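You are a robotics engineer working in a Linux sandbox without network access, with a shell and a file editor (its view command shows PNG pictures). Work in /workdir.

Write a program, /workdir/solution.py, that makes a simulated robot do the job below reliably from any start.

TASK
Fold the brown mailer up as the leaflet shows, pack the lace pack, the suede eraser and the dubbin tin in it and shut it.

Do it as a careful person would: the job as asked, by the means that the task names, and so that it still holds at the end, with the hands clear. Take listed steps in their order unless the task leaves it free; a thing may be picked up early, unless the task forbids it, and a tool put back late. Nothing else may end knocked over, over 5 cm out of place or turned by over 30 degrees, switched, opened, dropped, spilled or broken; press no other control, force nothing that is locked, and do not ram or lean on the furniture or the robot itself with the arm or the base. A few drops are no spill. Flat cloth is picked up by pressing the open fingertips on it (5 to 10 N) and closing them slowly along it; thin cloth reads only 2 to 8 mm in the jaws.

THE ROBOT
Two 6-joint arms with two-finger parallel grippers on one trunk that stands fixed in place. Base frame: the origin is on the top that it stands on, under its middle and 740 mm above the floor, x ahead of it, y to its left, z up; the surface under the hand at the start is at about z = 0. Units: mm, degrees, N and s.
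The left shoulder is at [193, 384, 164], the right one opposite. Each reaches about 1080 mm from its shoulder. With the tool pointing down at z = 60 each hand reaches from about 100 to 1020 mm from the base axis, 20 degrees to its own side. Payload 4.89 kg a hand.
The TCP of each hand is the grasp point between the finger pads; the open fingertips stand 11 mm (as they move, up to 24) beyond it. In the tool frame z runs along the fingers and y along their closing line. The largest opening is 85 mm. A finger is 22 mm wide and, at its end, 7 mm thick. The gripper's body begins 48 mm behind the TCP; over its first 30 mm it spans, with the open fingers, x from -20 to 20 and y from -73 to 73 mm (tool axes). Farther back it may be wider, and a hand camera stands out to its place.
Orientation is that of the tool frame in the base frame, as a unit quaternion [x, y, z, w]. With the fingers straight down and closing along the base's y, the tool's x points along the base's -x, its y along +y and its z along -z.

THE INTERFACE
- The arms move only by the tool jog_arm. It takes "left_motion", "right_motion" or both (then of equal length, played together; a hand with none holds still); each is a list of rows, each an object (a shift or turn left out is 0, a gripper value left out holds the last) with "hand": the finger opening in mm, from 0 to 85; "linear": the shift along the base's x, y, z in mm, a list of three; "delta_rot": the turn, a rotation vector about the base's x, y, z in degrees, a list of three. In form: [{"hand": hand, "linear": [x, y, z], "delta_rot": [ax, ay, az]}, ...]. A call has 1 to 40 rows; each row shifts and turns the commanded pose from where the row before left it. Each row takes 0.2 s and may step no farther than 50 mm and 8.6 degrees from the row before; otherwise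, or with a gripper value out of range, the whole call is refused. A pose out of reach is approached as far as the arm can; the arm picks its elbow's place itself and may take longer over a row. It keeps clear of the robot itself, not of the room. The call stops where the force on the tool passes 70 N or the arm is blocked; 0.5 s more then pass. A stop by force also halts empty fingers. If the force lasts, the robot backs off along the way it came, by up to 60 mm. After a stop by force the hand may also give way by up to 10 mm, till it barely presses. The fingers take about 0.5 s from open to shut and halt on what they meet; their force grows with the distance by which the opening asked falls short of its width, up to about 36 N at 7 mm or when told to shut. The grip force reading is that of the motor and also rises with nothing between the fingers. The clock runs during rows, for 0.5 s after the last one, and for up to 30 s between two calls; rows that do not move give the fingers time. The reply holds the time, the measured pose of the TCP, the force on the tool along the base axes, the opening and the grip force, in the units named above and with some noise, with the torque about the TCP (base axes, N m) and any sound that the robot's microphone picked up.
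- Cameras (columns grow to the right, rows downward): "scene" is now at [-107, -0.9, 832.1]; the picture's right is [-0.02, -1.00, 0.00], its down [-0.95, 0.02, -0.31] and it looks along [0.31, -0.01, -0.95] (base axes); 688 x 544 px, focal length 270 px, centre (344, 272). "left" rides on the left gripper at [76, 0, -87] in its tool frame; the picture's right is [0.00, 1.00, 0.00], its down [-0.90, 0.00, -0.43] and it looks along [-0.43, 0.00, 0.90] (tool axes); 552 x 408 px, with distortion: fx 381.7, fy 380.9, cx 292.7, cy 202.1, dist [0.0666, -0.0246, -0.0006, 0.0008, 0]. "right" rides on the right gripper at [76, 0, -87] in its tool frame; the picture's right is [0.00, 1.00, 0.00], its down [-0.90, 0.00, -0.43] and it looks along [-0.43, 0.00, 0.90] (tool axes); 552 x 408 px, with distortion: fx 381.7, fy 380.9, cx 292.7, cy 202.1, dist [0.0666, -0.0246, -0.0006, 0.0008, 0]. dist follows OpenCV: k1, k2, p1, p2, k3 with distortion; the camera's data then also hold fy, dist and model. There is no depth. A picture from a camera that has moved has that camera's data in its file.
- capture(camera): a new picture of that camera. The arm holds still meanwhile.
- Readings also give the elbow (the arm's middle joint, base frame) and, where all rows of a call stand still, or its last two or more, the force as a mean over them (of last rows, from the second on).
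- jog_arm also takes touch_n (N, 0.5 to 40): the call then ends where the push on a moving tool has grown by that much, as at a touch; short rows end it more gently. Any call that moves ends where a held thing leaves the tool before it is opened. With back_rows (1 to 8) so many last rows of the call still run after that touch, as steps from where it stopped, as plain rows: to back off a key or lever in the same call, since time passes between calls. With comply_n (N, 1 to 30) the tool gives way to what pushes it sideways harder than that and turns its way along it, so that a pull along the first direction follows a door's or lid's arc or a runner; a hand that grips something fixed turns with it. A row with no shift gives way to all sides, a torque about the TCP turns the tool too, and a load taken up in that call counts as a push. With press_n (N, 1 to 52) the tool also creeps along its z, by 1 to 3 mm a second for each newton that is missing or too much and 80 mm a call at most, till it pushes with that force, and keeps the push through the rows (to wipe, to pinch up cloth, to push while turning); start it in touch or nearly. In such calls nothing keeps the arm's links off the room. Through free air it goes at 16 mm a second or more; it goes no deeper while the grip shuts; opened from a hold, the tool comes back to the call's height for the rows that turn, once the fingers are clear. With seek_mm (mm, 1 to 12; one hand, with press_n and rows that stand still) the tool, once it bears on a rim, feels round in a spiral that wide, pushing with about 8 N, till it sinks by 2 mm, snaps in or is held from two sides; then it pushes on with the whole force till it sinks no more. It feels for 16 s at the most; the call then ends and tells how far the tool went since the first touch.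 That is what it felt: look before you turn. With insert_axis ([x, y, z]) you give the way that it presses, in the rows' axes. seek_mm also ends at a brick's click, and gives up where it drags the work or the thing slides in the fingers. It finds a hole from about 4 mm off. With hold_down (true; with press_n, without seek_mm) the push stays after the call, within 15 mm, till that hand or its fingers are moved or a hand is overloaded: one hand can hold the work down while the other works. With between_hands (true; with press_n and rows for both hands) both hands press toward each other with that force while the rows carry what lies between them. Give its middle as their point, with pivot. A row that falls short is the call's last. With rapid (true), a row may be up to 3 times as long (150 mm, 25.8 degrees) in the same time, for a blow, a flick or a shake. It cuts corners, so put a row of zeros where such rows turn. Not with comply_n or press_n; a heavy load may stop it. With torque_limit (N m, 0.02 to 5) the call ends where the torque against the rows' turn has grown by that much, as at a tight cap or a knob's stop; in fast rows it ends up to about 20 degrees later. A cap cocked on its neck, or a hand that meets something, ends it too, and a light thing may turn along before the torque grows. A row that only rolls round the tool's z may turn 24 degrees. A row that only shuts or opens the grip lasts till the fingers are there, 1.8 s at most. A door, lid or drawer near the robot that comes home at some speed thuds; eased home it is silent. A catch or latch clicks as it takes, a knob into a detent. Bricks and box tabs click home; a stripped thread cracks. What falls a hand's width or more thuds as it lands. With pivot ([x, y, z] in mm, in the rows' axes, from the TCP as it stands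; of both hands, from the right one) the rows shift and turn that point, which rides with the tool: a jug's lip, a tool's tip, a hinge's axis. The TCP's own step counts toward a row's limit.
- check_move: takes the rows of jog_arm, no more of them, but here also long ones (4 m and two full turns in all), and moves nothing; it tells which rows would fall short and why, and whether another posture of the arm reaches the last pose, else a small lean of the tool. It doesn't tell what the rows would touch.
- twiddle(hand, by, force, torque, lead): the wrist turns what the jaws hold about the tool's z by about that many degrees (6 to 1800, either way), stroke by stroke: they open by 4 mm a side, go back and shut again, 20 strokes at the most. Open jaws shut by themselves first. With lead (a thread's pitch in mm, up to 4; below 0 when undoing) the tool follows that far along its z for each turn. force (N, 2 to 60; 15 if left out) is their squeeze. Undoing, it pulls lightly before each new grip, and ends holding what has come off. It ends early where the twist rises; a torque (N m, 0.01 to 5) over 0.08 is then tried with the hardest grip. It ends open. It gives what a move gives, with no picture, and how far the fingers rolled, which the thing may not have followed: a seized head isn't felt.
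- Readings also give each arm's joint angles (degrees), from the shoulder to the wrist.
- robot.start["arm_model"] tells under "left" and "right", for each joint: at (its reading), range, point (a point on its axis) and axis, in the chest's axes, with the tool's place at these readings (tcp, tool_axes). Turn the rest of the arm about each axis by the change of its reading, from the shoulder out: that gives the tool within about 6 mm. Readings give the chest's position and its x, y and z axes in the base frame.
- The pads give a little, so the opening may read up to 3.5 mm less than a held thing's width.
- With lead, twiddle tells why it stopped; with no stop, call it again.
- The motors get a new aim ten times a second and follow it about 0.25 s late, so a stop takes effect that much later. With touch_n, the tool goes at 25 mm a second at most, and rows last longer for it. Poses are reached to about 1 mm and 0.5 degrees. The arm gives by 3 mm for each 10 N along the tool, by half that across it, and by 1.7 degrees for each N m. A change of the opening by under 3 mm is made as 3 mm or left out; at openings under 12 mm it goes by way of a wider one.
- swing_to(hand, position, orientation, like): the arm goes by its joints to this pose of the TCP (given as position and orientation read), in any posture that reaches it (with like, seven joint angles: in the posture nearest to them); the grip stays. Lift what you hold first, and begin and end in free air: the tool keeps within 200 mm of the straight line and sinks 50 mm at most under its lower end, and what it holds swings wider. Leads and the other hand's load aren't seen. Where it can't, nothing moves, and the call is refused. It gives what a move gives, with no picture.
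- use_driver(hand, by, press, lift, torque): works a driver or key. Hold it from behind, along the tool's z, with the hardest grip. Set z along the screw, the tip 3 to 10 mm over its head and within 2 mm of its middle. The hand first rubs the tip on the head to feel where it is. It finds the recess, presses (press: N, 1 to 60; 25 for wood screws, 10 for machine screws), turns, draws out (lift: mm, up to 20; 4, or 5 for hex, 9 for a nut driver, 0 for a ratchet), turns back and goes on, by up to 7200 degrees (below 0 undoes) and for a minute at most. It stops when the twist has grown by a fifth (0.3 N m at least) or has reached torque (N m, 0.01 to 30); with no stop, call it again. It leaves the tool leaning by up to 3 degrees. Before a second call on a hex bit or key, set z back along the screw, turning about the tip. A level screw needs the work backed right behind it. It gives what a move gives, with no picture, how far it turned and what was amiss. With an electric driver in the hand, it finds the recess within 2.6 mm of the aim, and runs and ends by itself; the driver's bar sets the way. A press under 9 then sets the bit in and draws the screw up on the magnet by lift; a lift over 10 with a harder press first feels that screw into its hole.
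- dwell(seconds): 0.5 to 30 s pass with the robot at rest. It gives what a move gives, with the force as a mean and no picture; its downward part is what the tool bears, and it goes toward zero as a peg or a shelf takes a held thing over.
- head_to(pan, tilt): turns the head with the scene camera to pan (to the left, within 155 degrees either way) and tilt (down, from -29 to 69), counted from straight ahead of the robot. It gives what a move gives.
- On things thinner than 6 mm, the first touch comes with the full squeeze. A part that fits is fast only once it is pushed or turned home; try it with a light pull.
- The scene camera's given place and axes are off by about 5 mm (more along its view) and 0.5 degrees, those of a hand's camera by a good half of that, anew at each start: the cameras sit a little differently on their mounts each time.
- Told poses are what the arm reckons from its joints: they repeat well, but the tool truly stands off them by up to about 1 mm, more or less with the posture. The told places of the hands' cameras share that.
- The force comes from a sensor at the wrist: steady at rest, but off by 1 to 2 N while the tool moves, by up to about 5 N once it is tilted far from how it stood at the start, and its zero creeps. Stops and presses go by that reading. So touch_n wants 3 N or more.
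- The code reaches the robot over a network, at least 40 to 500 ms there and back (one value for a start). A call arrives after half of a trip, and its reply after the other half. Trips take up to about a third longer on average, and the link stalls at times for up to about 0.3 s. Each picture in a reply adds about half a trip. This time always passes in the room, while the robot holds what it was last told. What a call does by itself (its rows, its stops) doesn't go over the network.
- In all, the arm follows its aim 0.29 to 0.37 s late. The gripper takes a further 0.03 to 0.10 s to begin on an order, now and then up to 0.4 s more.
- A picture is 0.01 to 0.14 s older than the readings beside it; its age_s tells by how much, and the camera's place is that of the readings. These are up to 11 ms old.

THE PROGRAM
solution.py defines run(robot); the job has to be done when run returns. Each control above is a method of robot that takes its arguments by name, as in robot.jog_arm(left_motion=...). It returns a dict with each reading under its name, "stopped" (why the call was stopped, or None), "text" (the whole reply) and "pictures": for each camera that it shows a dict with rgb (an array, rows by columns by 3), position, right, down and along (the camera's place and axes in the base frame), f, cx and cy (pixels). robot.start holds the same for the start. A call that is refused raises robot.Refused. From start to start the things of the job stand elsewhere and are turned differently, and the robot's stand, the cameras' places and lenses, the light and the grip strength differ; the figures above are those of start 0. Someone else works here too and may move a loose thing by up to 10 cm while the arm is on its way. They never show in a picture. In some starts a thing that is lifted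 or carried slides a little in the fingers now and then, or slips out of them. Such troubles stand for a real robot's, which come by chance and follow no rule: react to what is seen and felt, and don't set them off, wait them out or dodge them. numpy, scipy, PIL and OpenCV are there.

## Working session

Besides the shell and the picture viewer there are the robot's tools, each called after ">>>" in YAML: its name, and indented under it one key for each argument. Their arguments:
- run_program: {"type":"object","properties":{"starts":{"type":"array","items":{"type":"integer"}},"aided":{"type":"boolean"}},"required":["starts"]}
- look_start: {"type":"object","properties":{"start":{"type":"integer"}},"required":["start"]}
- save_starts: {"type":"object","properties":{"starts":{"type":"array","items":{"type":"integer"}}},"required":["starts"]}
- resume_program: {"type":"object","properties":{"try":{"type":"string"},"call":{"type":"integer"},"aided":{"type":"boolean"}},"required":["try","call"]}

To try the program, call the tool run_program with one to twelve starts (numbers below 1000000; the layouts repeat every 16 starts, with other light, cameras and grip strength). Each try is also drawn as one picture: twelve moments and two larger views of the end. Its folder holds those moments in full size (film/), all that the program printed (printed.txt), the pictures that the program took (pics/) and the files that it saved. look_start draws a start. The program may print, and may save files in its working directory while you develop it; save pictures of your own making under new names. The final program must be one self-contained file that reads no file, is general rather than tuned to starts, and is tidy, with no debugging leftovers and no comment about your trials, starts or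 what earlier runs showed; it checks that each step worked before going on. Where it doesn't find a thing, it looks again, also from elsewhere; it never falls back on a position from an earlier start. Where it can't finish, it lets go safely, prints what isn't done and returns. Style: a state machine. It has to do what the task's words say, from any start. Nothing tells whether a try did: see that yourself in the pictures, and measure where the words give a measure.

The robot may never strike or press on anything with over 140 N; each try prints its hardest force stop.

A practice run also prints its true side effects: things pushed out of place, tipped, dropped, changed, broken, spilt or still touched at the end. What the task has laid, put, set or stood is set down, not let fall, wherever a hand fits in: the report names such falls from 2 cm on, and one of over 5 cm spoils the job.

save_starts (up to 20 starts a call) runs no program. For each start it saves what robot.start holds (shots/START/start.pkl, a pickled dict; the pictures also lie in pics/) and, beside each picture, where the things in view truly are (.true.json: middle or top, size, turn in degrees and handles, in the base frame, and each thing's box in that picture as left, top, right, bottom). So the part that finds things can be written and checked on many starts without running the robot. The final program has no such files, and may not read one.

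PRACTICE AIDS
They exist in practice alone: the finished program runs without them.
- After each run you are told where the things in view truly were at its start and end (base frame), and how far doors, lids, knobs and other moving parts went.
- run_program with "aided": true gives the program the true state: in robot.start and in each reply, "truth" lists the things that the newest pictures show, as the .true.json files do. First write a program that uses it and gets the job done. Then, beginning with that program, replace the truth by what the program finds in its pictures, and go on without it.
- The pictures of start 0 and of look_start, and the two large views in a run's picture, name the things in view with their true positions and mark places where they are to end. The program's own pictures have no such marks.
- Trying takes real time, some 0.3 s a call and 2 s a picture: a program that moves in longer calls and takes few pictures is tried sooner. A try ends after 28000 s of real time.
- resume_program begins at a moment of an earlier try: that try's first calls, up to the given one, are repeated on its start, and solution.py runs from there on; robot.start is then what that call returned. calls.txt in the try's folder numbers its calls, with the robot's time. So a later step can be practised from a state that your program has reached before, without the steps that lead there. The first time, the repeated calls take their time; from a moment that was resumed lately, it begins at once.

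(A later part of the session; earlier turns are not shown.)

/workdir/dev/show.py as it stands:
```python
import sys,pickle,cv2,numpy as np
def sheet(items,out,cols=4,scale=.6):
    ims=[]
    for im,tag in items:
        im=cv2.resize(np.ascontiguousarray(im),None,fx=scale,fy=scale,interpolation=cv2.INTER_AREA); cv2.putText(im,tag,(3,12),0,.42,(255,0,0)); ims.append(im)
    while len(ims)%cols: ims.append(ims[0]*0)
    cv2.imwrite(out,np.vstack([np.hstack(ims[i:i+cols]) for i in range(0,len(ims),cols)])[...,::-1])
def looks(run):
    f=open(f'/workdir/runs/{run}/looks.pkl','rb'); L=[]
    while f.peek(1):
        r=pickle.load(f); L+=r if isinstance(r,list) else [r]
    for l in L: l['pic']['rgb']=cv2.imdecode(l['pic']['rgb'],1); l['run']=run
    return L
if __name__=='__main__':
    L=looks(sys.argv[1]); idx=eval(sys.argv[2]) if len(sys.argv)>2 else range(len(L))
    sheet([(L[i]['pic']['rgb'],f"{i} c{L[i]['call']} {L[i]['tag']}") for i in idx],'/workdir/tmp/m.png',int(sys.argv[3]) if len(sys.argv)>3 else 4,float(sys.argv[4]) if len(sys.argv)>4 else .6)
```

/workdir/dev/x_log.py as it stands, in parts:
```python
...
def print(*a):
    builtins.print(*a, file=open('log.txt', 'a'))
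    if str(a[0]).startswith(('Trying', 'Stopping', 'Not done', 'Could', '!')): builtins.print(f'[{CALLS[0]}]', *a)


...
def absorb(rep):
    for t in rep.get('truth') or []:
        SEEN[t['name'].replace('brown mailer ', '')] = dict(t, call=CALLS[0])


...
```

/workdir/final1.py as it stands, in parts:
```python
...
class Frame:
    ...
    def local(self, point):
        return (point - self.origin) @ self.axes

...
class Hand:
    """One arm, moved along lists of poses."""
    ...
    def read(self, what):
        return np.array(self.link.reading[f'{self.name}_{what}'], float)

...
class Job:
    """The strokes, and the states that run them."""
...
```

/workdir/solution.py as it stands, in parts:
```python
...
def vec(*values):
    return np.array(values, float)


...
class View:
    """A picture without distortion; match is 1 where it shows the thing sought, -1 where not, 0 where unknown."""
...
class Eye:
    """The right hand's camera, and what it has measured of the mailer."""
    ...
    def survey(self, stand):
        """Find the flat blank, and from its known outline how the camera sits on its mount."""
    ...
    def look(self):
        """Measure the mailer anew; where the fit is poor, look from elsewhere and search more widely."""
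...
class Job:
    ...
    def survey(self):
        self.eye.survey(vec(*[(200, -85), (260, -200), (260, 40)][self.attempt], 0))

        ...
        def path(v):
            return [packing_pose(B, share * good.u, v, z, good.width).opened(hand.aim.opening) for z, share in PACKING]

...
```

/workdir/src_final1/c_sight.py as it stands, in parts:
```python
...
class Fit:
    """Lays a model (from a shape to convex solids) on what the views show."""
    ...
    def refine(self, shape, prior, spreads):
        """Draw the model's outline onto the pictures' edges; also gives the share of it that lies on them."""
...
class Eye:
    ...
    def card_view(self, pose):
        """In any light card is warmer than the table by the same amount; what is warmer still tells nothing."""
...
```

View /workdir/tmp/m225.png

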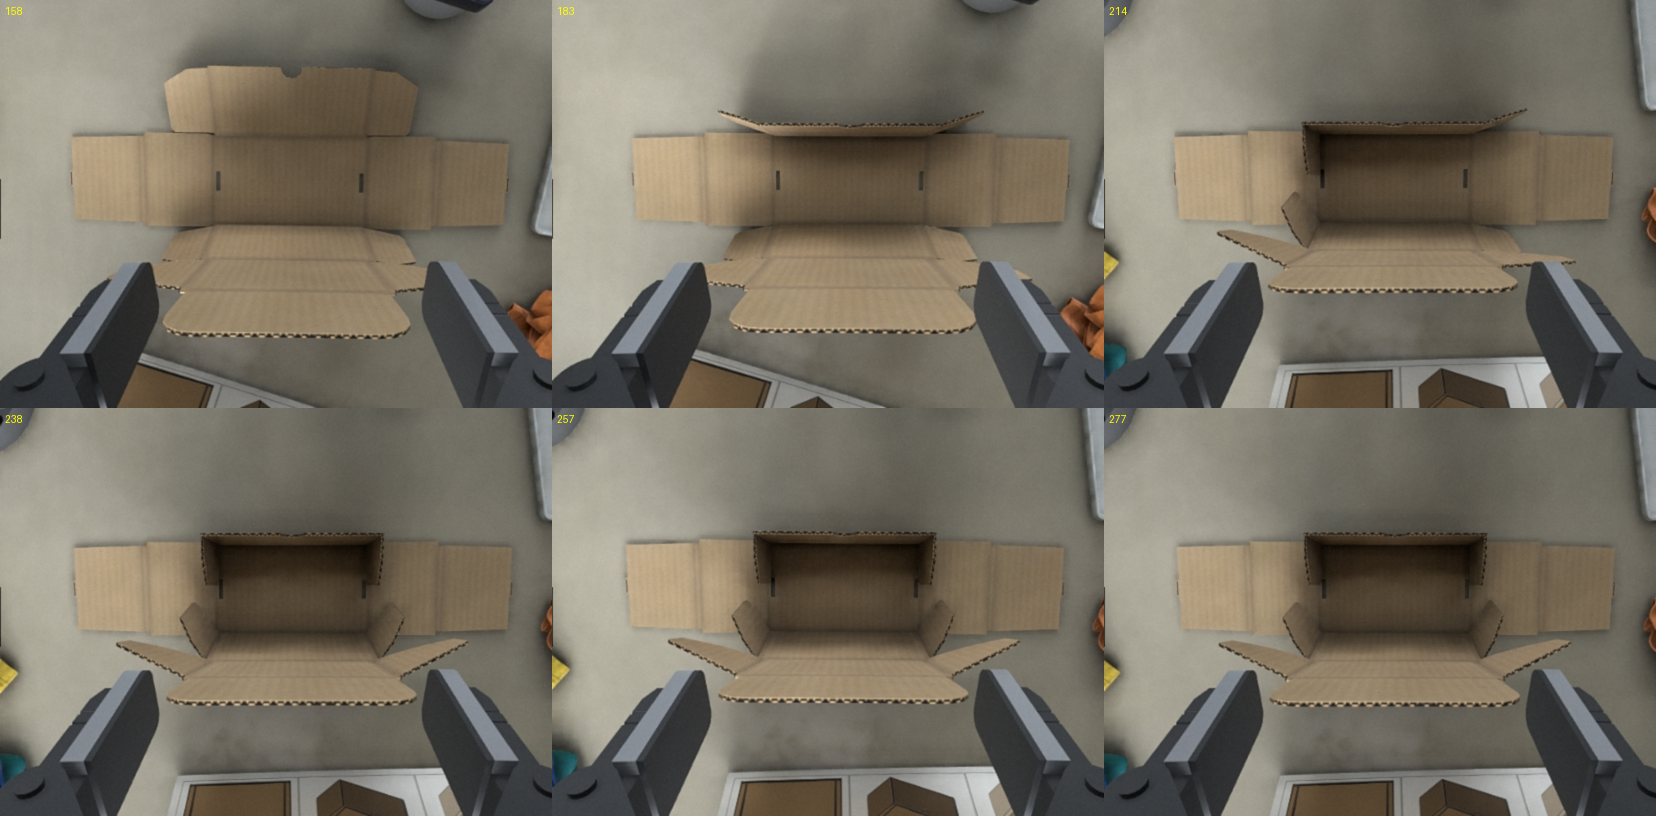

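```bash
cd /workdir && cat dev/eyeof.py; echo ------; cat dev/x_log.py; echo ------; cat dev/x_resume.py; echo -----; cat mk.sh; cat runs/073_start225/pics/238_right.json; ls runs | tr '\n' ' ' | cut -c1-200; ls runs/065_start212 runs/061_start200
```

```text
"""python3 dev/eyeof.py RUN CALL -> prints 'EYE = ...; LOCKED = ...' as the eye stood after the look at CALL (taken from the next record)"""
import sys; sys.path.insert(0,'/workdir/dev')
from show import looks
import numpy as np
L=looks(sys.argv[1]); c=int(sys.argv[2])
l=next(l for l in L if l['call']>c); l0=[l for l in L if l['call']<=c][-1]; e=l['eye']
r=lambda d:{a:round(float(b),2) for a,b in d.items()}
print(f"\n\nEYE = dict(found=True, tint=np.array({[round(float(t),4) for t in e['tint']]}), shape={r(e['shape'])}, rest={r(e['rest'])}, expected={{}}, settled={l0['eye']['settled'] or 'set()'})")
print(f"LOCKED = {l0['locked'] or 'set()'}")
------


# ================================================================ DEV (logging only; truth, if any, is only printed)
import pickle, builtins, os


def print(*a):
    builtins.print(*a, file=open('log.txt', 'a'))
    if str(a[0]).startswith(('Trying', 'Stopping', 'Not done', 'Could', '!')): builtins.print(f'[{CALLS[0]}]', *a)


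np.set_printoptions(precision=1, suppress=True)
NAMES = {'back wall': ('back', 0), 'front wall': ('front', 0), 'lid': ('lid', 0), 'tuck flap': ('flap', 0)}
for _s, _n in ((LEFT, 'left'), (RIGHT, 'right')):
    for _a, _b in (('back ear', 'back ear'), ('front ear', 'front ear'), ('outer wall', 'outer'), ('wall top', 'top'), ('inner wall', 'inner'), ('lid wing', 'wing')):
        NAMES[f'{_n} {_a}'] = (_b, _s)
SHORT = {k: ''.join(w[0] for w in n.split()).upper() for n, k in NAMES.items()}
LOOKS = []; SEEN = {}; CALLS = [0]; TAG = ['']; JOB = []; AG = [0]; SAID = {}


def absorb(rep):
    for t in rep.get('truth') or []:
        SEEN[t['name'].replace('brown mailer ', '')] = dict(t, call=CALLS[0])


_call = Link.call
def call(self, control, **kw):
    s = _call(self, control, **kw); CALLS[0] += 1; absorb(self.reading)
    for l in self.reading['text'].splitlines():
        if 'heard' in l: print(f'  [{CALLS[0]}]', l)
    if s and 'as much as' not in s: print(('  ' if 'left the tool' in s else '! ') + f'[{CALLS[0]}] stop:', s[:70])
    return s
Link.call = call


def view(self, zoom=1.0):
    hand = self.hand; rep = hand.link.robot.capture(camera=hand.name); CALLS[0] += 1; absorb(rep)
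    pic = dict(rep['pictures'][hand.name]); rec = dict(pic, rgb=cv2.imencode('.png', pic['rgb'])[1])
    rec = dict(pic=rec, zoom=zoom, kind='', tag=TAG[0], call=CALLS[0], seen=dict(SEEN), tips=hand.aim.point, eye={k: (v.copy() if hasattr(v, 'copy') else v) for k, v in vars(self).items() if k not in ('hand', 'overview', 'contents')}, locked=set(JOB[0].locked))
    pickle.dump(rec, open('looks.pkl', 'ab'))
    return View(pic, zoom)
Eye.view = view


def fresh(name):
    return SEEN[name] if name in SEEN and SEEN[name]['call'] == CALLS[0] else None


_refine = Fit.refine
def refine(self, *a):
    r = _refine(self, *a); AG[0] = r[1]; return r
Fit.refine = refine

_look = Eye.look
def look(self):
    n = CALLS[0]
    try: _look(self)
    finally:
        s = self.shape; t = SEEN.get('brown mailer'); out = []
        for name, k in NAMES.items():
            tr = fresh(name); off = tr and abs(tr['now'] - s[k]) > 4
            if (abs(s[k] - SAID.get(k, 0)) > 3 and k not in self.settled) or (off and abs(tr['now'] - SAID.get((k, 't'), 999)) > 3):
                out.append(f"{SHORT[k]}={s[k]:.0f}" + (f"/{tr['now']:.0f}" if tr else '')); SAID[k] = s[k]
                if tr: SAID[k, 't'] = tr['now']
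        err = f" e{vec(s['x'] - t['centre'][0], s['y'] - t['centre'][1], s['yaw'] - t['yaw'])}" if t else ''
        print(f"[{CALLS[0]}] {self.hand.link.reading['time_s']:.0f}s {TAG[0]}: ({s['x']:.0f},{s['y']:.0f},{s['yaw']:.0f}){err} ag{AG[0]:.2f}", *out)
        if TAG[0].startswith(('pack', 'set the goods')):
            P = [(g, self.in_box(g)) for g in GOODS]
            print('    in box', *[f"{g.name[:4]}{p.origin[:2]}{p.yaw % 180 - 90:.0f}" + (f"/{self.box.local(vec(*SEEN[g.name]['centre']))}" if g.name in SEEN else '') for g, p in P if p])
Eye.look = look

_follow = Eye.follow
def follow(self, good, place):
    p = _follow(self, good, place); t = SEEN.get(good.name)
    if not p.near(place, 5) or t: print(f'    [{CALLS[0]}] {good.name} {place.origin[:2]} -> {p.origin[:2]} {p.yaw:.0f} ag{AG[0]:.2f}', t and p.local(vec(*t['centre']))[:2] if t else '')
    return p
Eye.follow = follow

_overhang = Eye.overhang
def overhang(self, good):
    o = _overhang(self, good); t = SEEN.get(good.name)
    print(f'    [{CALLS[0]}] overhang', (o @ self.box.axes)[:2], f'ag{AG[0]:.2f}', ((vec(*t['centre']) - self.hand.aim.point) @ self.box.axes, t['tilt']) if t else '')
    return o
Eye.overhang = overhang

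_press_lid = Job.press_lid
def press_lid(self):
    _press_lid(self); print('!   lid z', round(self.right.aim.point[2], 1))
Job.press_lid = press_lid

_work = Job.work
def work(self, state):
    TAG[0] = state.aim; JOB[:] = [self]; _work(self, state)
    if state.aim.startswith('find'): print('    mount', np.round([self.eye.shape[k] for k in MOUNT], 2).tolist(), os.getcwd())
    if state.aim.startswith('press the lid'): print('!   repeats', {k: n for k, n in self.attempts.items() if n > 1})
Job.work = work
------


# ---- resume hook: the eye's state is given as text (dev/eyeof.py RUN CALL)
def resume(robot, eye, locked=()):
    robot.start = robot.dwell(seconds=0.5); absorb(robot.start)
    job = Job(robot); JOB[:] = [job]
    for k, v in eye.items(): setattr(job.eye, k, v)
    job.locked |= set(locked)
    return job


def play(job, first, last=None):
    phases = job.phases()
    ix = lambda a: a if a is None else next(i for i, p in enumerate(phases) if any(a in s.aim for s in p))
    for phase in phases[ix(first):ix(last)]:
        while True:
            waiting = [s for s in phase if not s.reached()]
            if not waiting: break
            try: job.work(waiting[0])
            except Failed as failure:
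                print(f'Stopping: {failure}.'); return False
    return True
-----
#!/bin/sh
cd /workdir && cat src/a_core.py src/b_paths.py src/c_sight.py src/d_job.py > solution.py
for f in "$@"; do cat dev/$f.py >> solution.py; done
python3 -m py_compile solution.py
{"position": [275.1, -83.6, 440.5], "right": [0.0525, 0.9986, -0.0025], "down": [0.9936, -0.052, 0.1007], "along": [0.1004, -0.0078, -0.9949], "f": 381.7, "cx": 292.7, "cy": 202.1, "fy": 380.9, "dist": [0.0666, -0.0246, -0.0006, 0.0008, 0], "model": "radial", "age_s": 0.033}002_start1 003_start0 004_start0 005_start0 006_start0 007_start0 008_start0 009_start0 010_start0 011_start0 012_start7 013_start0 014_start0 015_start0 016_start0 017_start0 018_start0 019_start0 02
runs/061_start200:
calls.txt
film
film.png
log.txt
looks.pkl
pics
printed.txt
solution.py

runs/065_start212:
calls.txt
film
film.png
log.txt
looks.pkl
pics
printed.txt
solution.py
```

```bash
cd /workdir; ls tmp | tail -40 | tr '\n' ' '; nproc
```

```text
a.png b.png c.png c1.py k1.py k2.py m.png m225.png o.png o1.txt o2.txt s1.py s2.py s3.py s4.py sc0.png sc1.png sc2.png sc3.png t1.py t2.py 2
```

```bash
cd /workdir && cat > dev/replay.py <<'EOF'
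"""Offline replay of the Eye on a plain run's pictures."""
import sys, json, glob, importlib.util, numpy as np
from PIL import Image
def load(path='/workdir/solution.py'):
    sp = importlib.util.spec_from_file_location('S', path); S = importlib.util.module_from_spec(sp); sp.loader.exec_module(S); return S
def pics(run):
    out = []
    for p in sorted(glob.glob(f'/workdir/runs/{run}/pics/*_right.png'))[1:]:
        d = json.load(open(p[:-3] + 'json')); d['rgb'] = np.array(Image.open(p).convert('RGB')); d['n'] = p.split('/')[-1][:3]; out.append(d)
    return out
class H:
    def reach(self, *a): pass
def eye_for(S, P):
    e = S.Eye(H()); e.queue = list(P)
    def view(zoom=1.0):
        e.last = e.queue.pop(0); return S.View(e.last, zoom)
    e.view = view
    return e
EOF
cat > tmp/r1.py <<'EOF'
import sys; sys.path.insert(0,'/workdir/dev')
from replay import *
import pickle
S=load(); P=pics('073_start225'); e=eye_for(S,P)
e.survey(S.vec(200,-85,0)); print({k:round(v,1) for k,v in e.shape.items() if abs(v)>0.05})
B,F=S.BACK,S.FRONT
steps=[('060',{B:38}),('071',dict(x=210,y=-115)),('091',{B:82,('back ear',1):-15,('back ear',-1):-15}),('117',dict(x=278,y=-80,yaw=-72)),('128',{}),('158',{F:25}),('183',{F:86,('front ear',1):-15,('front ear',-1):-15}),
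 ('214',{'x':295,'y':-85,'yaw':-93,('back ear',1):66,('front ear',1):88}),('238',{'x':295,'y':-85,'yaw':-93,('back ear',-1):66,('front ear',-1):88}),('257',{'x':295,'y':-85,'yaw':-93,('back ear',-1):66}),('277',{'x':295,'y':-85,'yaw':-93,('back ear',-1):66})]
print([p['n'] for p in e.queue])
ea=S.ear_angle
def ear_angle(view,shape,ear):
    a=ea(view,shape,ear); print('   ear',ear,'fit',round(shape[ear],1),'ripple',a); return a
S.ear_angle=ear_angle
EOF
cd /workdir && python3 tmp/r1.py; grep -n capture runs/073_start225/calls.txt | tr '\n' '|'
```

```text
2:2 3.0 s capture|5:5 8.0 s capture|7:7 13.9 s capture|9:9 18.2 s capture|16:16 29.9 s capture|45:45 101.5 s capture|53:53 124.4 s capture|69:69 165.1 s capture|90:90 222.4 s capture|100:100 246.0 s capture|125:125 311.3 s capture|148:148 366.3 s capture|175:175 438.8 s capture|197:197 502.8 s capture|214:214 549.5 s capture|233:233 597.6 s capture|Traceback (most recent call last):
  File "/workdir/tmp/r1.py", line 4, in <module>
    S=load(); P=pics('073_start225'); e=eye_for(S,P)
  File "/workdir/dev/replay.py", line 5, in load
    sp = importlib.util.spec_from_file_location('S', path); S = importlib.util.module_from_spec(sp); sp.loader.exec_module(S); return S
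                                                                                                     ~~~~~~~~~~~~~~~~~~~~~^^^
  File "<frozen importlib._bootstrap_external>", line 1023, in exec_module
  File "<frozen importlib._bootstrap>", line 488, in _call_with_frames_removed
  File "/workdir/solution.py", line 11, in <module>
    from scipy.optimize import least_squares
    from ._optimize import *
    from scipy.linalg import cholesky, issymmetric, LinAlgError
    from ._cythonized_array_utils import *
  File "scipy/linalg/_cythonized_array_utils.pyx", line 11, in init scipy.linalg._cythonized_array_utils
    from scipy._lib._array_api import (Array, array_namespace, is_lazy_array,
                                       is_numpy, is_marray, xp_result_device,
                                       xp_size, xp_result_type)
    from scipy._lib.array_api_compat import (
    ...<11 lines>...
    )
    from numpy import *  # noqa: F403  # pyright: ignore[reportWildcardImportFromLibrary]
    ^^^^^^^^^^^^^^^^^^^
    from ._private.utils import *
    import importlib.metadata
    import zipfile
    crc32 = zlib.crc32
            ^^^^^^^^^^
AttributeError: module 'zlib' has no attribute 'crc32'
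```

```bash
cd /workdir && grep -n least_squares solution.py src/*.py; cat > tmp/r1.py <<'EOF'
import sys; sys.path.append('/workdir/dev')
from replay import *
import pickle
S=load(); P=pics('073_start225'); e=eye_for(S,P)
e.survey(S.vec(200,-85,0)); print({k:round(float(v),1) for k,v in e.shape.items() if abs(v)>0.05})
B,F=S.BACK,S.FRONT
print([p['n'] for p in e.queue])
steps=[dict(x=0),{B:38},dict(x=210,y=-115),{B:82,('back ear',1):-15,('back ear',-1):-15},dict(x=278,y=-80,yaw=-72),{},{F:25},{F:86,('front ear',1):-15,('front ear',-1):-15},
 {'x':295,'y':-85,'yaw':-93,('back ear',1):66,('front ear',1):88},{'x':295,'y':-85,'yaw':-93,('back ear',-1):66,('front ear',-1):88},{'x':295,'y':-85,'yaw':-93,('back ear',-1):66},{'x':295,'y':-85,'yaw':-93,('back ear',-1):66}]
steps[0]=dict(x=210,y=-115)
steps=[dict(x=210,y=-115),{B:38},dict(x=210,y=-115),{B:38},{B:82,('back ear',1):-15,('back ear',-1):-15},dict(x=278,y=-80,yaw=-72)]+steps[6:]
ea=S.ear_angle
def ear_angle(view,shape,ear):
    a=ea(view,shape,ear); print('   ear',ear,'fit',round(shape[ear],1),'ripple',a); return a
S.ear_angle=ear_angle
import matplotlib
EOF
sed -i '$d' tmp/r1.py; cat >> tmp/r1.py <<'EOF'
for ex in steps:
    e.expected=dict(ex); pre=dict(shape=dict(e.shape),rest=dict(e.rest),expected=dict(ex),tint=e.tint)
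    try: e.look()
    except S.Failed as f: print(f)
    print(e.last['n'],{k:round(float(v)) for k,v in e.shape.items() if abs(v)>3 and k[0]!='mount'})
    pickle.dump((pre,e.shape,e.last),open(f"tmp/r225_{e.last['n']}.pkl",'wb'))
    if not e.queue: break
EOF
python3 tmp/r1.py
```

```text
solution.py:11:from scipy.optimize import least_squares
src/a_core.py:11:from scipy.optimize import least_squares
{'x': 161.0, 'y': -94.5, 'yaw': -93.3, ('mount', 0): 0.8, ('mount', 1): 0.6, ('mount', 2): -1.1, ('mount', 5): -0.1}
['020', '060', '071', '091', '117', '128', '158', '183', '214', '238', '257', '277']
020 {'x': 161, 'y': -94, 'yaw': -93}
060 {'x': 165, 'y': -92, 'yaw': -98, ('back', 0): 53}
071 {'x': 206, 'y': -108, 'yaw': -95, ('back', 0): 51}
091 {'x': 210, 'y': -105, 'yaw': -84, ('back', 0): 52}
117 {'x': 210, 'y': -102, 'yaw': -84, ('back', 0): 95, ('flap', 0): 6, ('back ear', -1): -24, ('wing', -1): 3, ('back ear', 1): -24, ('wing', 1): 3}
128 {'x': 261, 'y': -86, 'yaw': -72, ('back', 0): 82, ('lid', 0): 3, ('flap', 0): 5, ('back ear', -1): -24, ('back ear', 1): -23}
158 {'x': 265, 'y': -86, 'yaw': -73, ('back', 0): 83, ('front', 0): 26, ('flap', 0): 5, ('back ear', -1): -24, ('back ear', 1): -23}
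183 {'x': 266, 'y': -81, 'yaw': -73, ('back', 0): 83, ('front', 0): 87, ('flap', 0): 5, ('back ear', -1): -24, ('front ear', -1): -18, ('back ear', 1): -23, ('front ear', 1): -18}
   ear ('back ear', 1) fit 66.0 ripple 48.0
   ear ('front ear', 1) fit 89.7 ripple 91.0
214 {'x': 296, 'y': -86, 'yaw': -93, ('back', 0): 88, ('front', 0): 87, ('lid', 0): 3, ('flap', 0): 4, ('back ear', -1): -24, ('front ear', -1): -18, ('wing', -1): -4, ('back ear', 1): 48, ('front ear', 1): 91}
   ear ('back ear', -1) fit 66.0 ripple 15.0
   ear ('front ear', -1) fit 88.5 ripple 91.0
238 {'x': 296, 'y': -85, 'yaw': -93, ('back', 0): 90, ('front', 0): 87, ('back ear', -1): 15, ('front ear', -1): 91, ('back ear', 1): 48, ('front ear', 1): 91}
   ear ('back ear', -1) fit 66.0 ripple 34.0
257 {'x': 296, 'y': -85, 'yaw': -93, ('back', 0): 92, ('front', 0): 88, ('back ear', -1): 34, ('front ear', -1): 91, ('back ear', 1): 48, ('front ear', 1): 91}
   ear ('back ear', -1) fit 66.0 ripple 36.0
277 {'x': 296, 'y': -85, 'yaw': -93, ('back', 0): 92, ('front', 0): 88, ('back ear', -1): 36, ('front ear', -1): 91, ('back ear', 1): 48, ('front ear', 1): 91}
```

```bash
cd /workdir && for d in runs/065_start2* runs/061_start2*; do echo $d $(grep -h "ears in" $d/log.txt | sed 's/.*ag/ag/' | tr '\n' '|'); done; ls -d runs/07* runs/06* | tr '\n' ' '
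```

```text
runs/065_start212 ag0.47 BW=75 RBE=63 RFE=89|ag0.86 LBE=64 LFE=90|
runs/065_start213 ag0.72 BW=76 RBE=64 RFE=90|ag0.94 BW=83 LBE=63 LFE=92|
runs/065_start214 ag0.65 BW=78 RBE=64 RFE=91|ag0.84 LBE=62 LFE=91|
runs/065_start215 ag0.75 BW=77 RBE=64 RFE=90|ag0.96 LBE=63 LFE=89|
runs/065_start216 ag0.67 BW=78 RBE=63 RFE=90|ag0.91 LBE=64 LFE=91|
runs/065_start217 ag0.46 BW=76 RBE=64 RFE=90|ag0.90 BW=79 LBE=62 LFE=89|
runs/065_start218 ag0.71 BW=78 RBE=64 RFE=91|ag0.88 LBE=64 LFE=90|
runs/065_start219 ag0.89 BW=80 RBE=63 RFE=90|ag0.93 LBE=63 LFE=92|
runs/065_start220 ag0.62 BW=77 RBE=63 RFE=89|ag0.90 LBE=64 LFE=91|
runs/065_start221 ag0.70 BW=77 RBE=64 RFE=88|ag0.96 LBE=64 LFE=90|
runs/065_start222 ag0.71 BW=76 RBE=64 RFE=89|ag0.93 LBE=65 LFE=89|
runs/065_start223 ag0.89 BW=79 RBE=64 RFE=89|ag0.84 LBE=66 LFE=91|
runs/061_start200 ag0.67 BW=78 RBE=64 RFE=90|ag0.88 LBE=63 LFE=92|
runs/061_start201 ag0.85 RBE=63 RFE=89|ag0.94 BW=76 LBE=66 LFE=91|
runs/061_start202 ag0.77 BW=78 RBE=65 RFE=89|ag0.88 LBE=63 LFE=89|
runs/061_start203 ag0.91 BW=78 RBE=65 RFE=89|ag0.90 LBE=64 LFE=91|
runs/061_start204 ag0.67 BW=77 RBE=64 RFE=89|ag0.87 LBE=65 LFE=91|
runs/061_start205 ag0.65 BW=76 RBE=62 RFE=89|ag0.90 LBE=64 LFE=90|
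runs/061_start206 ag0.63 BW=76 RBE=64 RFE=89|ag0.88 BW=79 LBE=65 LFE=90|
runs/061_start207 ag0.83 BW=78 RBE=65 RFE=91|ag0.84 LBE=65 LFE=91|
runs/061_start208 ag0.68 BW=77 RBE=62 RFE=90|ag0.94 LBE=66 LFE=91|
runs/061_start209 ag0.67 BW=78 RBE=63 RFE=88|ag0.88 LBE=65 LFE=91|
runs/061_start210 ag0.66 BW=79 RBE=64 RFE=91|ag0.82 LBE=63 LFE=91|
runs/061_start211 ag0.66 BW=75 RBE=65 RFE=91|ag0.96 LBE=63 LFE=90|
runs/060_start160 runs/060_start161 runs/060_start162 runs/060_start163 runs/060_start164 runs/060_start165 runs/060_start166 runs/060_start167 runs/060_start170 runs/060_start172 runs/060_start174 runs/060_start175 runs/061_start200 runs/061_start201 runs/061_start202 runs/061_start203 runs/061_start204 runs/061_start205 runs/061_start206 runs/061_start207 runs/061_start208 runs/061_start209 runs/061_start210 runs/061_start211 runs/062_start178 runs/062_start179 runs/062_start180 runs/062_start182 runs/062_start188 runs/062_start189 runs/062_start190 runs/062_start191 runs/063_start189 runs/064_start189 runs/065_start212 runs/065_start213 runs/065_start214 runs/065_start215 runs/065_start216 runs/065_start217 runs/065_start218 runs/065_start219 runs/065_start220 runs/065_start221 runs/065_start222 runs/065_start223 runs/066_start210 runs/066_start218 runs/066_start220 runs/066_start221 runs/067_start221 runs/068_start221 runs/069_start210 runs/069_start211 runs/069_start217 runs/069_start218 runs/069_start220 runs/069_start221 runs/070_start214 runs/071_start214 runs/072_start162 runs/072_start166 runs/072_start189 runs/073_start224 runs/073_start225 runs/073_start226 runs/073_start227 runs/073_start228 runs/073_start229 runs/073_start230 runs/073_start231 runs/073_start232 runs/073_start233 runs/073_start234 runs/073_start235 
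```

```bash
cd /workdir && for d in runs/0[4-7]*; do [ -f $d/log.txt ] && grep -H "ears in.*/" $d/log.txt | sed 's/log.txt:.*ears in//; s/runs.//; s/e\[.*\]//' ; done | tail -70
```

```text
059_start160/: (295,-85,-93)  ag0.71 BW=78/77 RBE=64/64 RFE=89/89
059_start160/: (295,-84,-93)  ag0.93 LBE=64/63 LFE=92/91
059_start161/: (295,-86,-93)  ag0.74 BW=76/75 RBE=65/64 RFE=90/90
059_start161/: (295,-85,-93)  ag0.93 BW=81/80 LBE=64/62 LFE=90/90
059_start162/: (295,-85,-93)  ag0.67 BW=78/77 RBE=65/64 RFE=91/91
059_start162/: (296,-85,-93)  ag0.92 LBE=64/63 LFE=91/91
059_start163/: (296,-85,-93)  ag0.87 BW=79/79 RBE=65/63 RFE=93/92
059_start163/: (295,-84,-93)  ag0.94 LBE=65/64 LFE=90/90
059_start164/: (295,-84,-93)  ag0.70 BW=77/76 RBE=64/63 RFE=89/89
059_start164/: (296,-86,-93)  ag0.84 LBE=63/62 LFE=92/90
059_start165/: (295,-85,-93)  ag0.68 BW=79/78 RBE=63/63 RFE=89/90
059_start165/: (295,-86,-93)  ag0.90 LBE=64/63 LFE=89/89
059_start166/: (295,-86,-93)  ag0.80 BW=77/76 RBE=65/65 RFE=89/88
059_start166/: (296,-86,-93)  ag0.84 LBE=63/62 LFE=90/89
059_start167/: (295,-85,-93)  ag0.68 BW=78/78 RBE=64/63 RFE=88/89
059_start167/: (296,-86,-93)  ag0.95 BW=75/74 LBE=63/63 LFE=91/91
059_start170/: (296,-84,-93)  ag0.61 BW=77/76 RBE=63/62 RFE=91/90
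059_start170/: (296,-86,-93)  ag0.86 LBE=63/63 LFE=90/90
059_start172/: (295,-85,-94)  ag0.68 BW=78/78 RBE=64/63 RFE=91/90
059_start172/: (295,-85,-93)  ag0.95 LBE=64/63 LFE=91/90
059_start174/: (294,-85,-93)  ag0.67 BW=77/76 RBE=63/63 RFE=89/90
059_start174/: (295,-85,-93)  ag0.88 LBE=63/63 LFE=90/90
059_start175/: (297,-84,-93)  ag0.61 BW=77/77 RBE=62/62 RFE=90/90
059_start175/: (296,-85,-93)  ag0.95 LBE=65/63 LFE=90/90
060_start160/: (294,-85,-93)  ag0.85 BW=79/79 RBE=63/63 RFE=90/90
060_start160/: (296,-85,-93)  ag0.93 LBE=64/63 LFE=91/90
060_start161/: (295,-84,-93)  ag0.71 BW=79/78 RBE=63/63 RFE=90/89
060_start161/: (295,-85,-93)  ag0.86 LBE=64/62 LFE=90/89
060_start162/: (296,-85,-93)  ag0.62 BW=78/78 RBE=64/64 RFE=90/90
060_start162/: (296,-84,-93)  ag0.89 LBE=63/62 LFE=92/91
060_start163/: (295,-85,-93)  ag0.71 BW=77/77 RBE=64/63 RFE=92/92
060_start163/: (295,-85,-94)  ag0.88 BW=80/80 LBE=65/64 LFE=91/91
060_start164/: (295,-84,-93)  ag0.73 BW=77/76 RBE=64/63 RFE=89/89
060_start164/: (296,-84,-93)  ag0.92 LBE=64/63 LFE=90/90
060_start165/: (295,-85,-93)  ag0.66 RBE=63/63 RFE=89/89
060_start165/: (296,-85,-93)  ag0.93 BW=76/75 LBE=63/62 LFE=90/90
060_start166/: (295,-85,-93)  ag0.82 BW=77/76 RBE=65/64 RFE=90/89
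060_start166/: (296,-85,-93)  ag0.76 BW=81/80 LBE=64/63 LFE=91/90
060_start167/: (295,-85,-93)  ag0.71 BW=79/79 RBE=63/62 RFE=90/90
060_start167/: (295,-86,-93)  ag0.86 LBE=63/63 LFE=90/90
060_start170/: (297,-84,-93)  ag0.65 BW=78/78 RBE=64/63 RFE=90/90
060_start170/: (296,-85,-93)  ag0.90 LBE=64/63 LFE=90/90
060_start172/: (295,-86,-93)  ag0.53 BW=81/81 RBE=63/63 RFE=91/91
060_start172/: (296,-84,-93)  ag0.87 BW=78/77 LBE=64/64 LFE=92/91
060_start174/: (294,-85,-93)  ag0.70 BW=74/74 RBE=64/63 RFE=89/90
060_start174/: (295,-85,-93)  ag0.94 LBE=64/63 LFE=90/90
060_start175/: (296,-84,-93)  ag0.89 BW=78/77 RBE=64/62 RFE=90/90
060_start175/: (296,-83,-93)  ag0.91 LBE=65/64 LFE=90/89
062_start178/: (294,-87,-94)  ag0.85 BW=80/80 RBE=65/64 RFE=89/90
062_start178/: (295,-84,-93)  ag0.89 BW=77/76 LBE=64/64 LFE=92/91
062_start179/: (296,-84,-93)  ag0.87 BW=77/76 RBE=63/63 RFE=89/89
062_start179/: (296,-87,-93)  ag0.95 LBE=63/62 LFE=90/90
062_start180/: (295,-86,-94)  ag0.71 BW=75/74 RBE=65/64 RFE=90/89
062_start180/: (295,-86,-93)  ag0.90 BW=79/79 LBE=62/62 LFE=90/90
062_start182/: (295,-85,-93)  ag0.68 BW=78/78 RBE=63/63 RFE=88/89
062_start182/: (296,-84,-93)  ag0.92 BW=75/74 LBE=65/64 LFE=91/90
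062_start188/: (295,-85,-93)  ag0.66 BW=78/77 RBE=65/63 RFE=91/90
062_start188/: (295,-86,-93)  ag0.93 BW=75/74 LBE=62/62 LFE=89/90
062_start189/: (294,-85,-93)  ag0.66 BW=77/76 RBE=64/63 RFE=89/89
062_start189/: (294,-86,-93)  ag0.85 LBE=64/62 LFE=90/89
062_start190/: (295,-85,-93)  ag0.67 BW=77/76 RBE=63/63 RFE=92/91
062_start190/: (296,-84,-93)  ag0.81 LBE=62/63 LFE=91/91
062_start191/: (294,-86,-93)  ag0.79 BW=80/80 RBE=63/62 RFE=91/90
062_start191/: (295,-85,-93)  ag0.87 LBE=65/64 LFE=92/91
072_start162/: (296,-86,-93)  ag0.83 BW=79/79 RBE=64/64 RFE=91/91
072_start162/: (296,-85,-93)  ag0.89 LBE=63/62 LFE=91/91
072_start166/: (295,-84,-93)  ag0.71 BW=76/75 RBE=64/63 RFE=90/89
072_start166/: (295,-86,-93)  ag0.83 BW=79/78 LBE=64/62 LFE=92/90
072_start189/: (294,-84,-93)  ag0.88 BW=79/78 RBE=64/64 RFE=88/89
072_start189/: (295,-85,-93)  ag0.91 BW=75/75 LBE=64/63 LFE=90/89
```

```bash
cd /workdir && cat > tmp/r2.py <<'EOF'
import sys; sys.path.append('/workdir/dev')
from replay import *
import pickle, cv2
S=load()
ims=[]
for n in ['060','071','091','117','128','158','183','214','238','257','277']:
    pre,shape,pic=pickle.load(open(f'tmp/r225_{n}.pkl','rb'))
    e=eye_for(S,[pic]); e.found=True; e.tint=pre['tint']; v=e.card_view(None)
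    fit=S.Fit(S.mailer_solids,[v]); res=[]
    for lid in (0,10,20,30):
        s={**shape,S.LID:lid,S.BACK:shape[S.BACK]-0.65*lid,S.FLAP:0}
        if int(n)>=214: s['wing',1]=20
        if int(n)>=238: s['wing',-1]=20
        sp={**dict.fromkeys(S.PANELS,2),S.BACK:10,S.LID:10,('wing',1):10,('wing',-1):10,**S.PLACE}; sp.pop(S.FLOOR)
        r,ag=fit.refine(s,s,sp); res.append((round(ag,2),round(r[S.BACK]),round(r[S.LID]),round(r[S.FLAP]),round(r['wing',-1]),round(r['wing',1])))
    sp={**dict.fromkeys(S.PANELS,2),S.BACK:10,**S.PLACE}; sp.pop(S.FLOOR)
    print(n,'as is',round(fit.refine(shape,shape,sp)[1],2),[tuple(map(float,r)) for r in res])
ns=['060','091','117']
W=Image.new('RGB',(552*3,408))
for i,n in enumerate(ns): W.paste(Image.open(f'runs/073_start225/pics/{n}_right.png').convert('RGB'),(552*i,0))
W.save('tmp/m.png')
EOF
python3 tmp/r2.py; ls runs/073_start225/film; for d in runs/065_start2* runs/069* runs/072*; do echo $d $(grep -h "lift the lid" $d/log.txt | sed 's/.*table://' | tr '\n' '|'); done
```

```text
060 as is 0.9 [(0.95, 44.0, 18.0, -1.0, -3.0, -5.0), (0.95, 43.0, 19.0, -1.0, -3.0, -4.0), (0.92, 43.0, 20.0, -1.0, -2.0, -3.0), (0.92, 42.0, 21.0, 0.0, -1.0, -2.0)]
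071 as is 0.86 [(0.92, 40.0, 20.0, 0.0, -3.0, -3.0), (0.92, 40.0, 21.0, 0.0, -2.0, -3.0), (0.92, 39.0, 22.0, 0.0, -1.0, -2.0), (0.93, 38.0, 23.0, 0.0, 0.0, -1.0)]
091 as is 0.85 [(0.93, 42.0, 19.0, 0.0, -4.0, -4.0), (0.9, 41.0, 20.0, 0.0, -4.0, -3.0), (0.92, 41.0, 21.0, 0.0, -3.0, -3.0), (0.9, 39.0, 22.0, 0.0, -1.0, -2.0)]
117 as is 0.92 [(0.88, 92.0, 6.0, 4.0, 6.0, 6.0), (0.72, 91.0, 8.0, 0.0, 7.0, 7.0), (0.86, 91.0, 8.0, 3.0, 6.0, 7.0), (0.47, 76.0, 30.0, 0.0, 3.0, 3.0)]
128 as is 0.84 [(0.89, 74.0, 17.0, -2.0, -1.0, -1.0), (0.89, 74.0, 18.0, -2.0, -1.0, -1.0), (0.88, 73.0, 19.0, -2.0, 0.0, -1.0), (0.89, 73.0, 19.0, -2.0, 0.0, 0.0)]
158 as is 0.82 [(0.85, 80.0, 8.0, 1.0, -7.0, -2.0), (0.84, 79.0, 10.0, 1.0, -6.0, -3.0), (0.85, 75.0, 16.0, -2.0, -2.0, -3.0), (0.84, 73.0, 19.0, -2.0, 0.0, -1.0)]
183 as is 0.88 [(0.89, 79.0, 10.0, 1.0, -2.0, -7.0), (0.89, 78.0, 11.0, 1.0, -3.0, -6.0), (0.89, 76.0, 15.0, -1.0, -1.0, -4.0), (0.89, 74.0, 17.0, -2.0, 1.0, -2.0)]
214 as is 0.85 [(0.94, 78.0, 19.0, -2.0, -1.0, 20.0), (0.94, 78.0, 20.0, -2.0, -1.0, 20.0), (0.94, 77.0, 20.0, -2.0, 0.0, 20.0), (0.94, 77.0, 21.0, -2.0, 0.0, 21.0)]
238 as is 0.78 [(0.96, 78.0, 19.0, -2.0, 22.0, 20.0), (0.96, 78.0, 20.0, -2.0, 22.0, 20.0), (0.96, 77.0, 20.0, -2.0, 22.0, 20.0), (0.96, 77.0, 20.0, -2.0, 22.0, 20.0)]
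257 as is 0.78 [(0.96, 78.0, 19.0, -2.0, 22.0, 19.0), (0.96, 78.0, 19.0, -2.0, 22.0, 20.0), (0.77, 79.0, 20.0, 4.0, 18.0, 17.0), (0.79, 77.0, 21.0, 0.0, 21.0, 19.0)]
277 as is 0.78 [(0.97, 78.0, 19.0, -2.0, 22.0, 20.0), (0.97, 78.0, 19.0, -2.0, 22.0, 20.0), (0.8, 77.0, 20.0, -1.0, 22.0, 20.0), (0.78, 77.0, 21.0, 0.0, 21.0, 20.0)]
00_0s.png
01_28s.png
02_52s.png
03_90s.png
04_117s.png
05_150s.png
06_195s.png
07_251s.png
08_311s.png
09_410s.png
10_511s.png
11_601s.png
runs/065_start212 (134,-125,-79) ag0.90| (134,-125,-80) ag0.88 BW=40|! repeats {'lift the lid off the table': 2, 'make room round the mailer': 2}|
runs/065_start213 (147,-122,-93) ag0.88 BW=39|
runs/065_start214 (167,-65,-127) ag0.74 BW=24|
runs/065_start215 (107,-126,-96) ag0.79 BW=27|
runs/065_start216 (172,-48,-83) ag0.88 BW=39|
runs/065_start217 (150,-103,-107) ag0.91| (149,-101,-108) ag0.93 BW=32|! repeats {'lift the lid off the table': 2, 'make room round the mailer': 3}|
runs/065_start218 (100,-146,-100) ag0.79 BW=3| (98,-143,-100) ag0.79 BW=37|! repeats {'lift the lid off the table': 2, 'make room round the mailer': 3}|
runs/065_start219 (129,-124,-84) ag0.85 BW=39|
runs/065_start220 (171,-10,-123) ag0.90| (170,-6,-124) ag0.89 BW=23|! repeats {'lift the lid off the table': 2, 'make room round the mailer': 3}|
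runs/065_start221 (144,-104,-70) ag0.87| (141,-104,-71) ag0.87| (140,-103,-72) ag0.86| (139,-103,-72) ag0.88| (138,-102,-73) ag0.86 BW=13| (136,-101,-73) ag0.89 BW=42|! repeats {'lift the lid off the table': 6, 'make room round the mailer': 3}|
runs/065_start222 (147,-124,-129) ag0.85 BW=25|
runs/065_start223 (164,-74,-105) ag0.89| (163,-71,-105) ag0.91 BW=32|! repeats {'lift the lid off the table': 2, 'make room round the mailer': 3}|
runs/069_start210 (153,-83,-72) e[-0.4 0.4 0. ] ag0.87 BW=39/38|
runs/069_start211 (162,-83,-61) e[ 0.1 -0.1 0. ] ag0.86 BW=39/38|
runs/069_start217 (153,-103,-109) e[-3.2 2.3 -0.3] ag0.80 BW=23/23|
runs/069_start218 (100,-144,-101) e[-1. 1.5 -0.1] ag0.78 BW=26/26|
runs/069_start220 (172,-12,-125) e[-0.4 0.1 -0. ] ag0.87 BW=15/16| (172,-9,-127) e[ 0.2 0.6 -0. ] ag0.86 BW=25/25|
runs/069_start221 (144,-104,-72) e[-1.5 -0.5 -0.6] ag0.88 BW=40/39|
runs/072_start162 (151,-83,-71) e[ 0.7 -0. -0.3] ag0.88 BW=39/38|
runs/072_start166 (169,-71,-128) e[-2.9 2.3 0.2] ag0.85 BW=20/21|
runs/072_start189 (142,-104,-72) e[-1.8 0. 0.3] ag0.86 BW=40/39|
```

View /workdir/tmp/m.png

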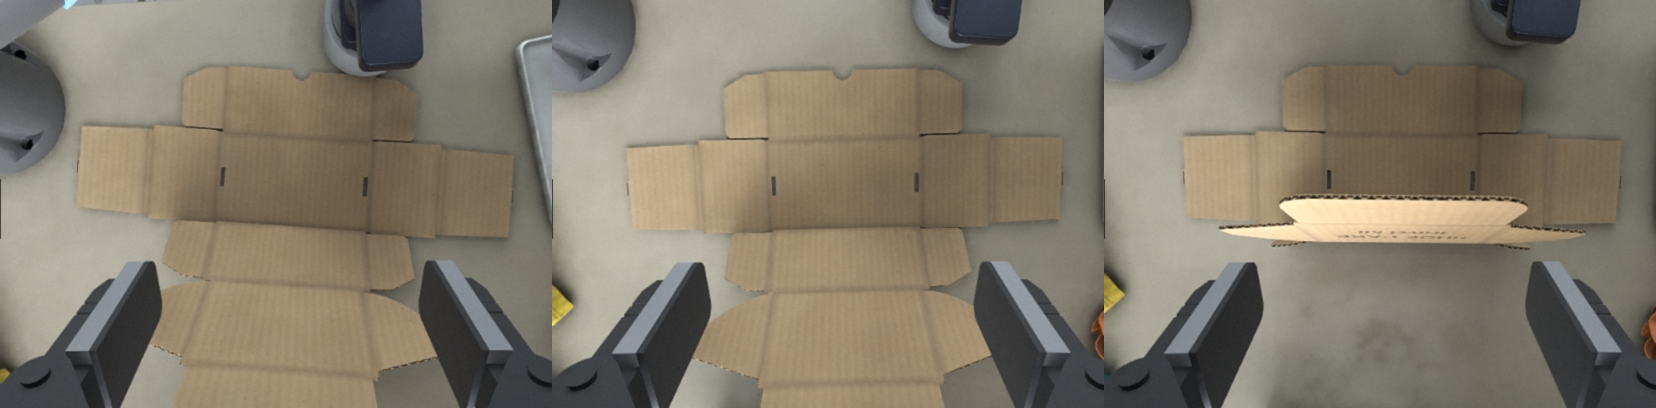

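```bash
cd /workdir && cat > dev/x_lift.py <<'EOF'


# ---- trace of the first lid lift
_move = Hand.move
def move(self, *poses, **kw):
    if len(poses) < 30 or not TAG[0].startswith('lift'): return _move(self, *poses, **kw)
    job = JOB[0]; B = job.box
    for i in range(0, len(poses), 4):
        _move(self, *poses[i:i + 4], **kw)
        for cam in ('scene',):
            absorb(self.link.robot.capture(camera=cam))
        g = lambda n: round(SEEN[n]['now']) if n in SEEN and SEEN[n]['call'] == CALLS[0] else None
        t = SEEN.get('brown mailer')
        print('  row', i + 4, 'back', g('back wall'), 'lid', g('lid'), 'flap', g('tuck flap'), 'wing', g('left lid wing'), 'box', t and t['call'] == CALLS[0] and (B.local(vec(*t['centre'])), round(t['yaw'] - B.yaw, 1)),
              'tip', B.local(self.aim.point), 'FL', job.left.read('wrist_force') @ B.axes, 'FR', job.right.read('wrist_force') @ B.axes)
Hand.move = move

_phases = Job.phases
Job.phases = lambda self: _phases(self)[:2]
EOF
./mk.sh x_log x_lift; cat > tmp/r3.py <<'EOF'
import sys; sys.path.append('/workdir/dev')
from replay import *
S=load('/workdir/final1.py')
for st in range(224,236):
    P=pics(f'073_start{st}'); e=eye_for(S,P); e.survey(S.vec(200,-85,0)); e.look(); y0=e.shape['yaw']; out=[]
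    for k in range(3):
        e.expected={S.BACK:30}; e.look()
        if e.shape[S.BACK]>12:
            s=e.shape; sp={**dict.fromkeys(S.PANELS,2),S.BACK:10,S.LID:10,**S.PLACE}; sp.pop(S.FLOOR)
            fit=S.Fit(S.mailer_solids,[e.overview]); r,ag=fit.refine(s,s,sp)
            print(st,'tries',k+1,'yaw',round(y0),'->',round(s['yaw']),'back',round(s[S.BACK]),'| lid free: back',round(r[S.BACK]),'lid',round(r[S.LID]),'flap',round(r[S.FLAP]),round(ag,2),flush=True); break
EOF
python3 tmp/r3.py
```

```text
224 tries 1 yaw -92 -> -95 back 39 | lid free: back 39 lid 2 flap 0 0.85
225 tries 1 yaw -93 -> -98 back 53 | lid free: back 42 lid 20 flap -1 0.93
226 tries 1 yaw -69 -> -71 back 40 | lid free: back 41 lid 1 flap 0 0.85
227 tries 1 yaw -59 -> -60 back 38 | lid free: back 39 lid -1 flap 0 0.83
228 tries 1 yaw -79 -> -81 back 39 | lid free: back 40 lid 1 flap 0 0.88
229 tries 1 yaw -92 -> -94 back 39 | lid free: back 40 lid 1 flap 0 0.87
230 tries 1 yaw -126 -> -128 back 21 | lid free: back -4 lid 6 flap 0 0.61
231 tries 1 yaw -95 -> -96 back 29 | lid free: back 30 lid 1 flap 0 0.81
232 tries 1 yaw -82 -> -84 back 39 | lid free: back 39 lid 3 flap 0 0.89
233 tries 1 yaw -107 -> -108 back 29 | lid free: back 32 lid -9 flap 0 0.93
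234 tries 1 yaw -100 -> -101 back 26 | lid free: back 20 lid -4 flap 0 0.57
235 tries 1 yaw -83 -> -85 back 39 | lid free: back 40 lid -1 flap 0 0.88
```

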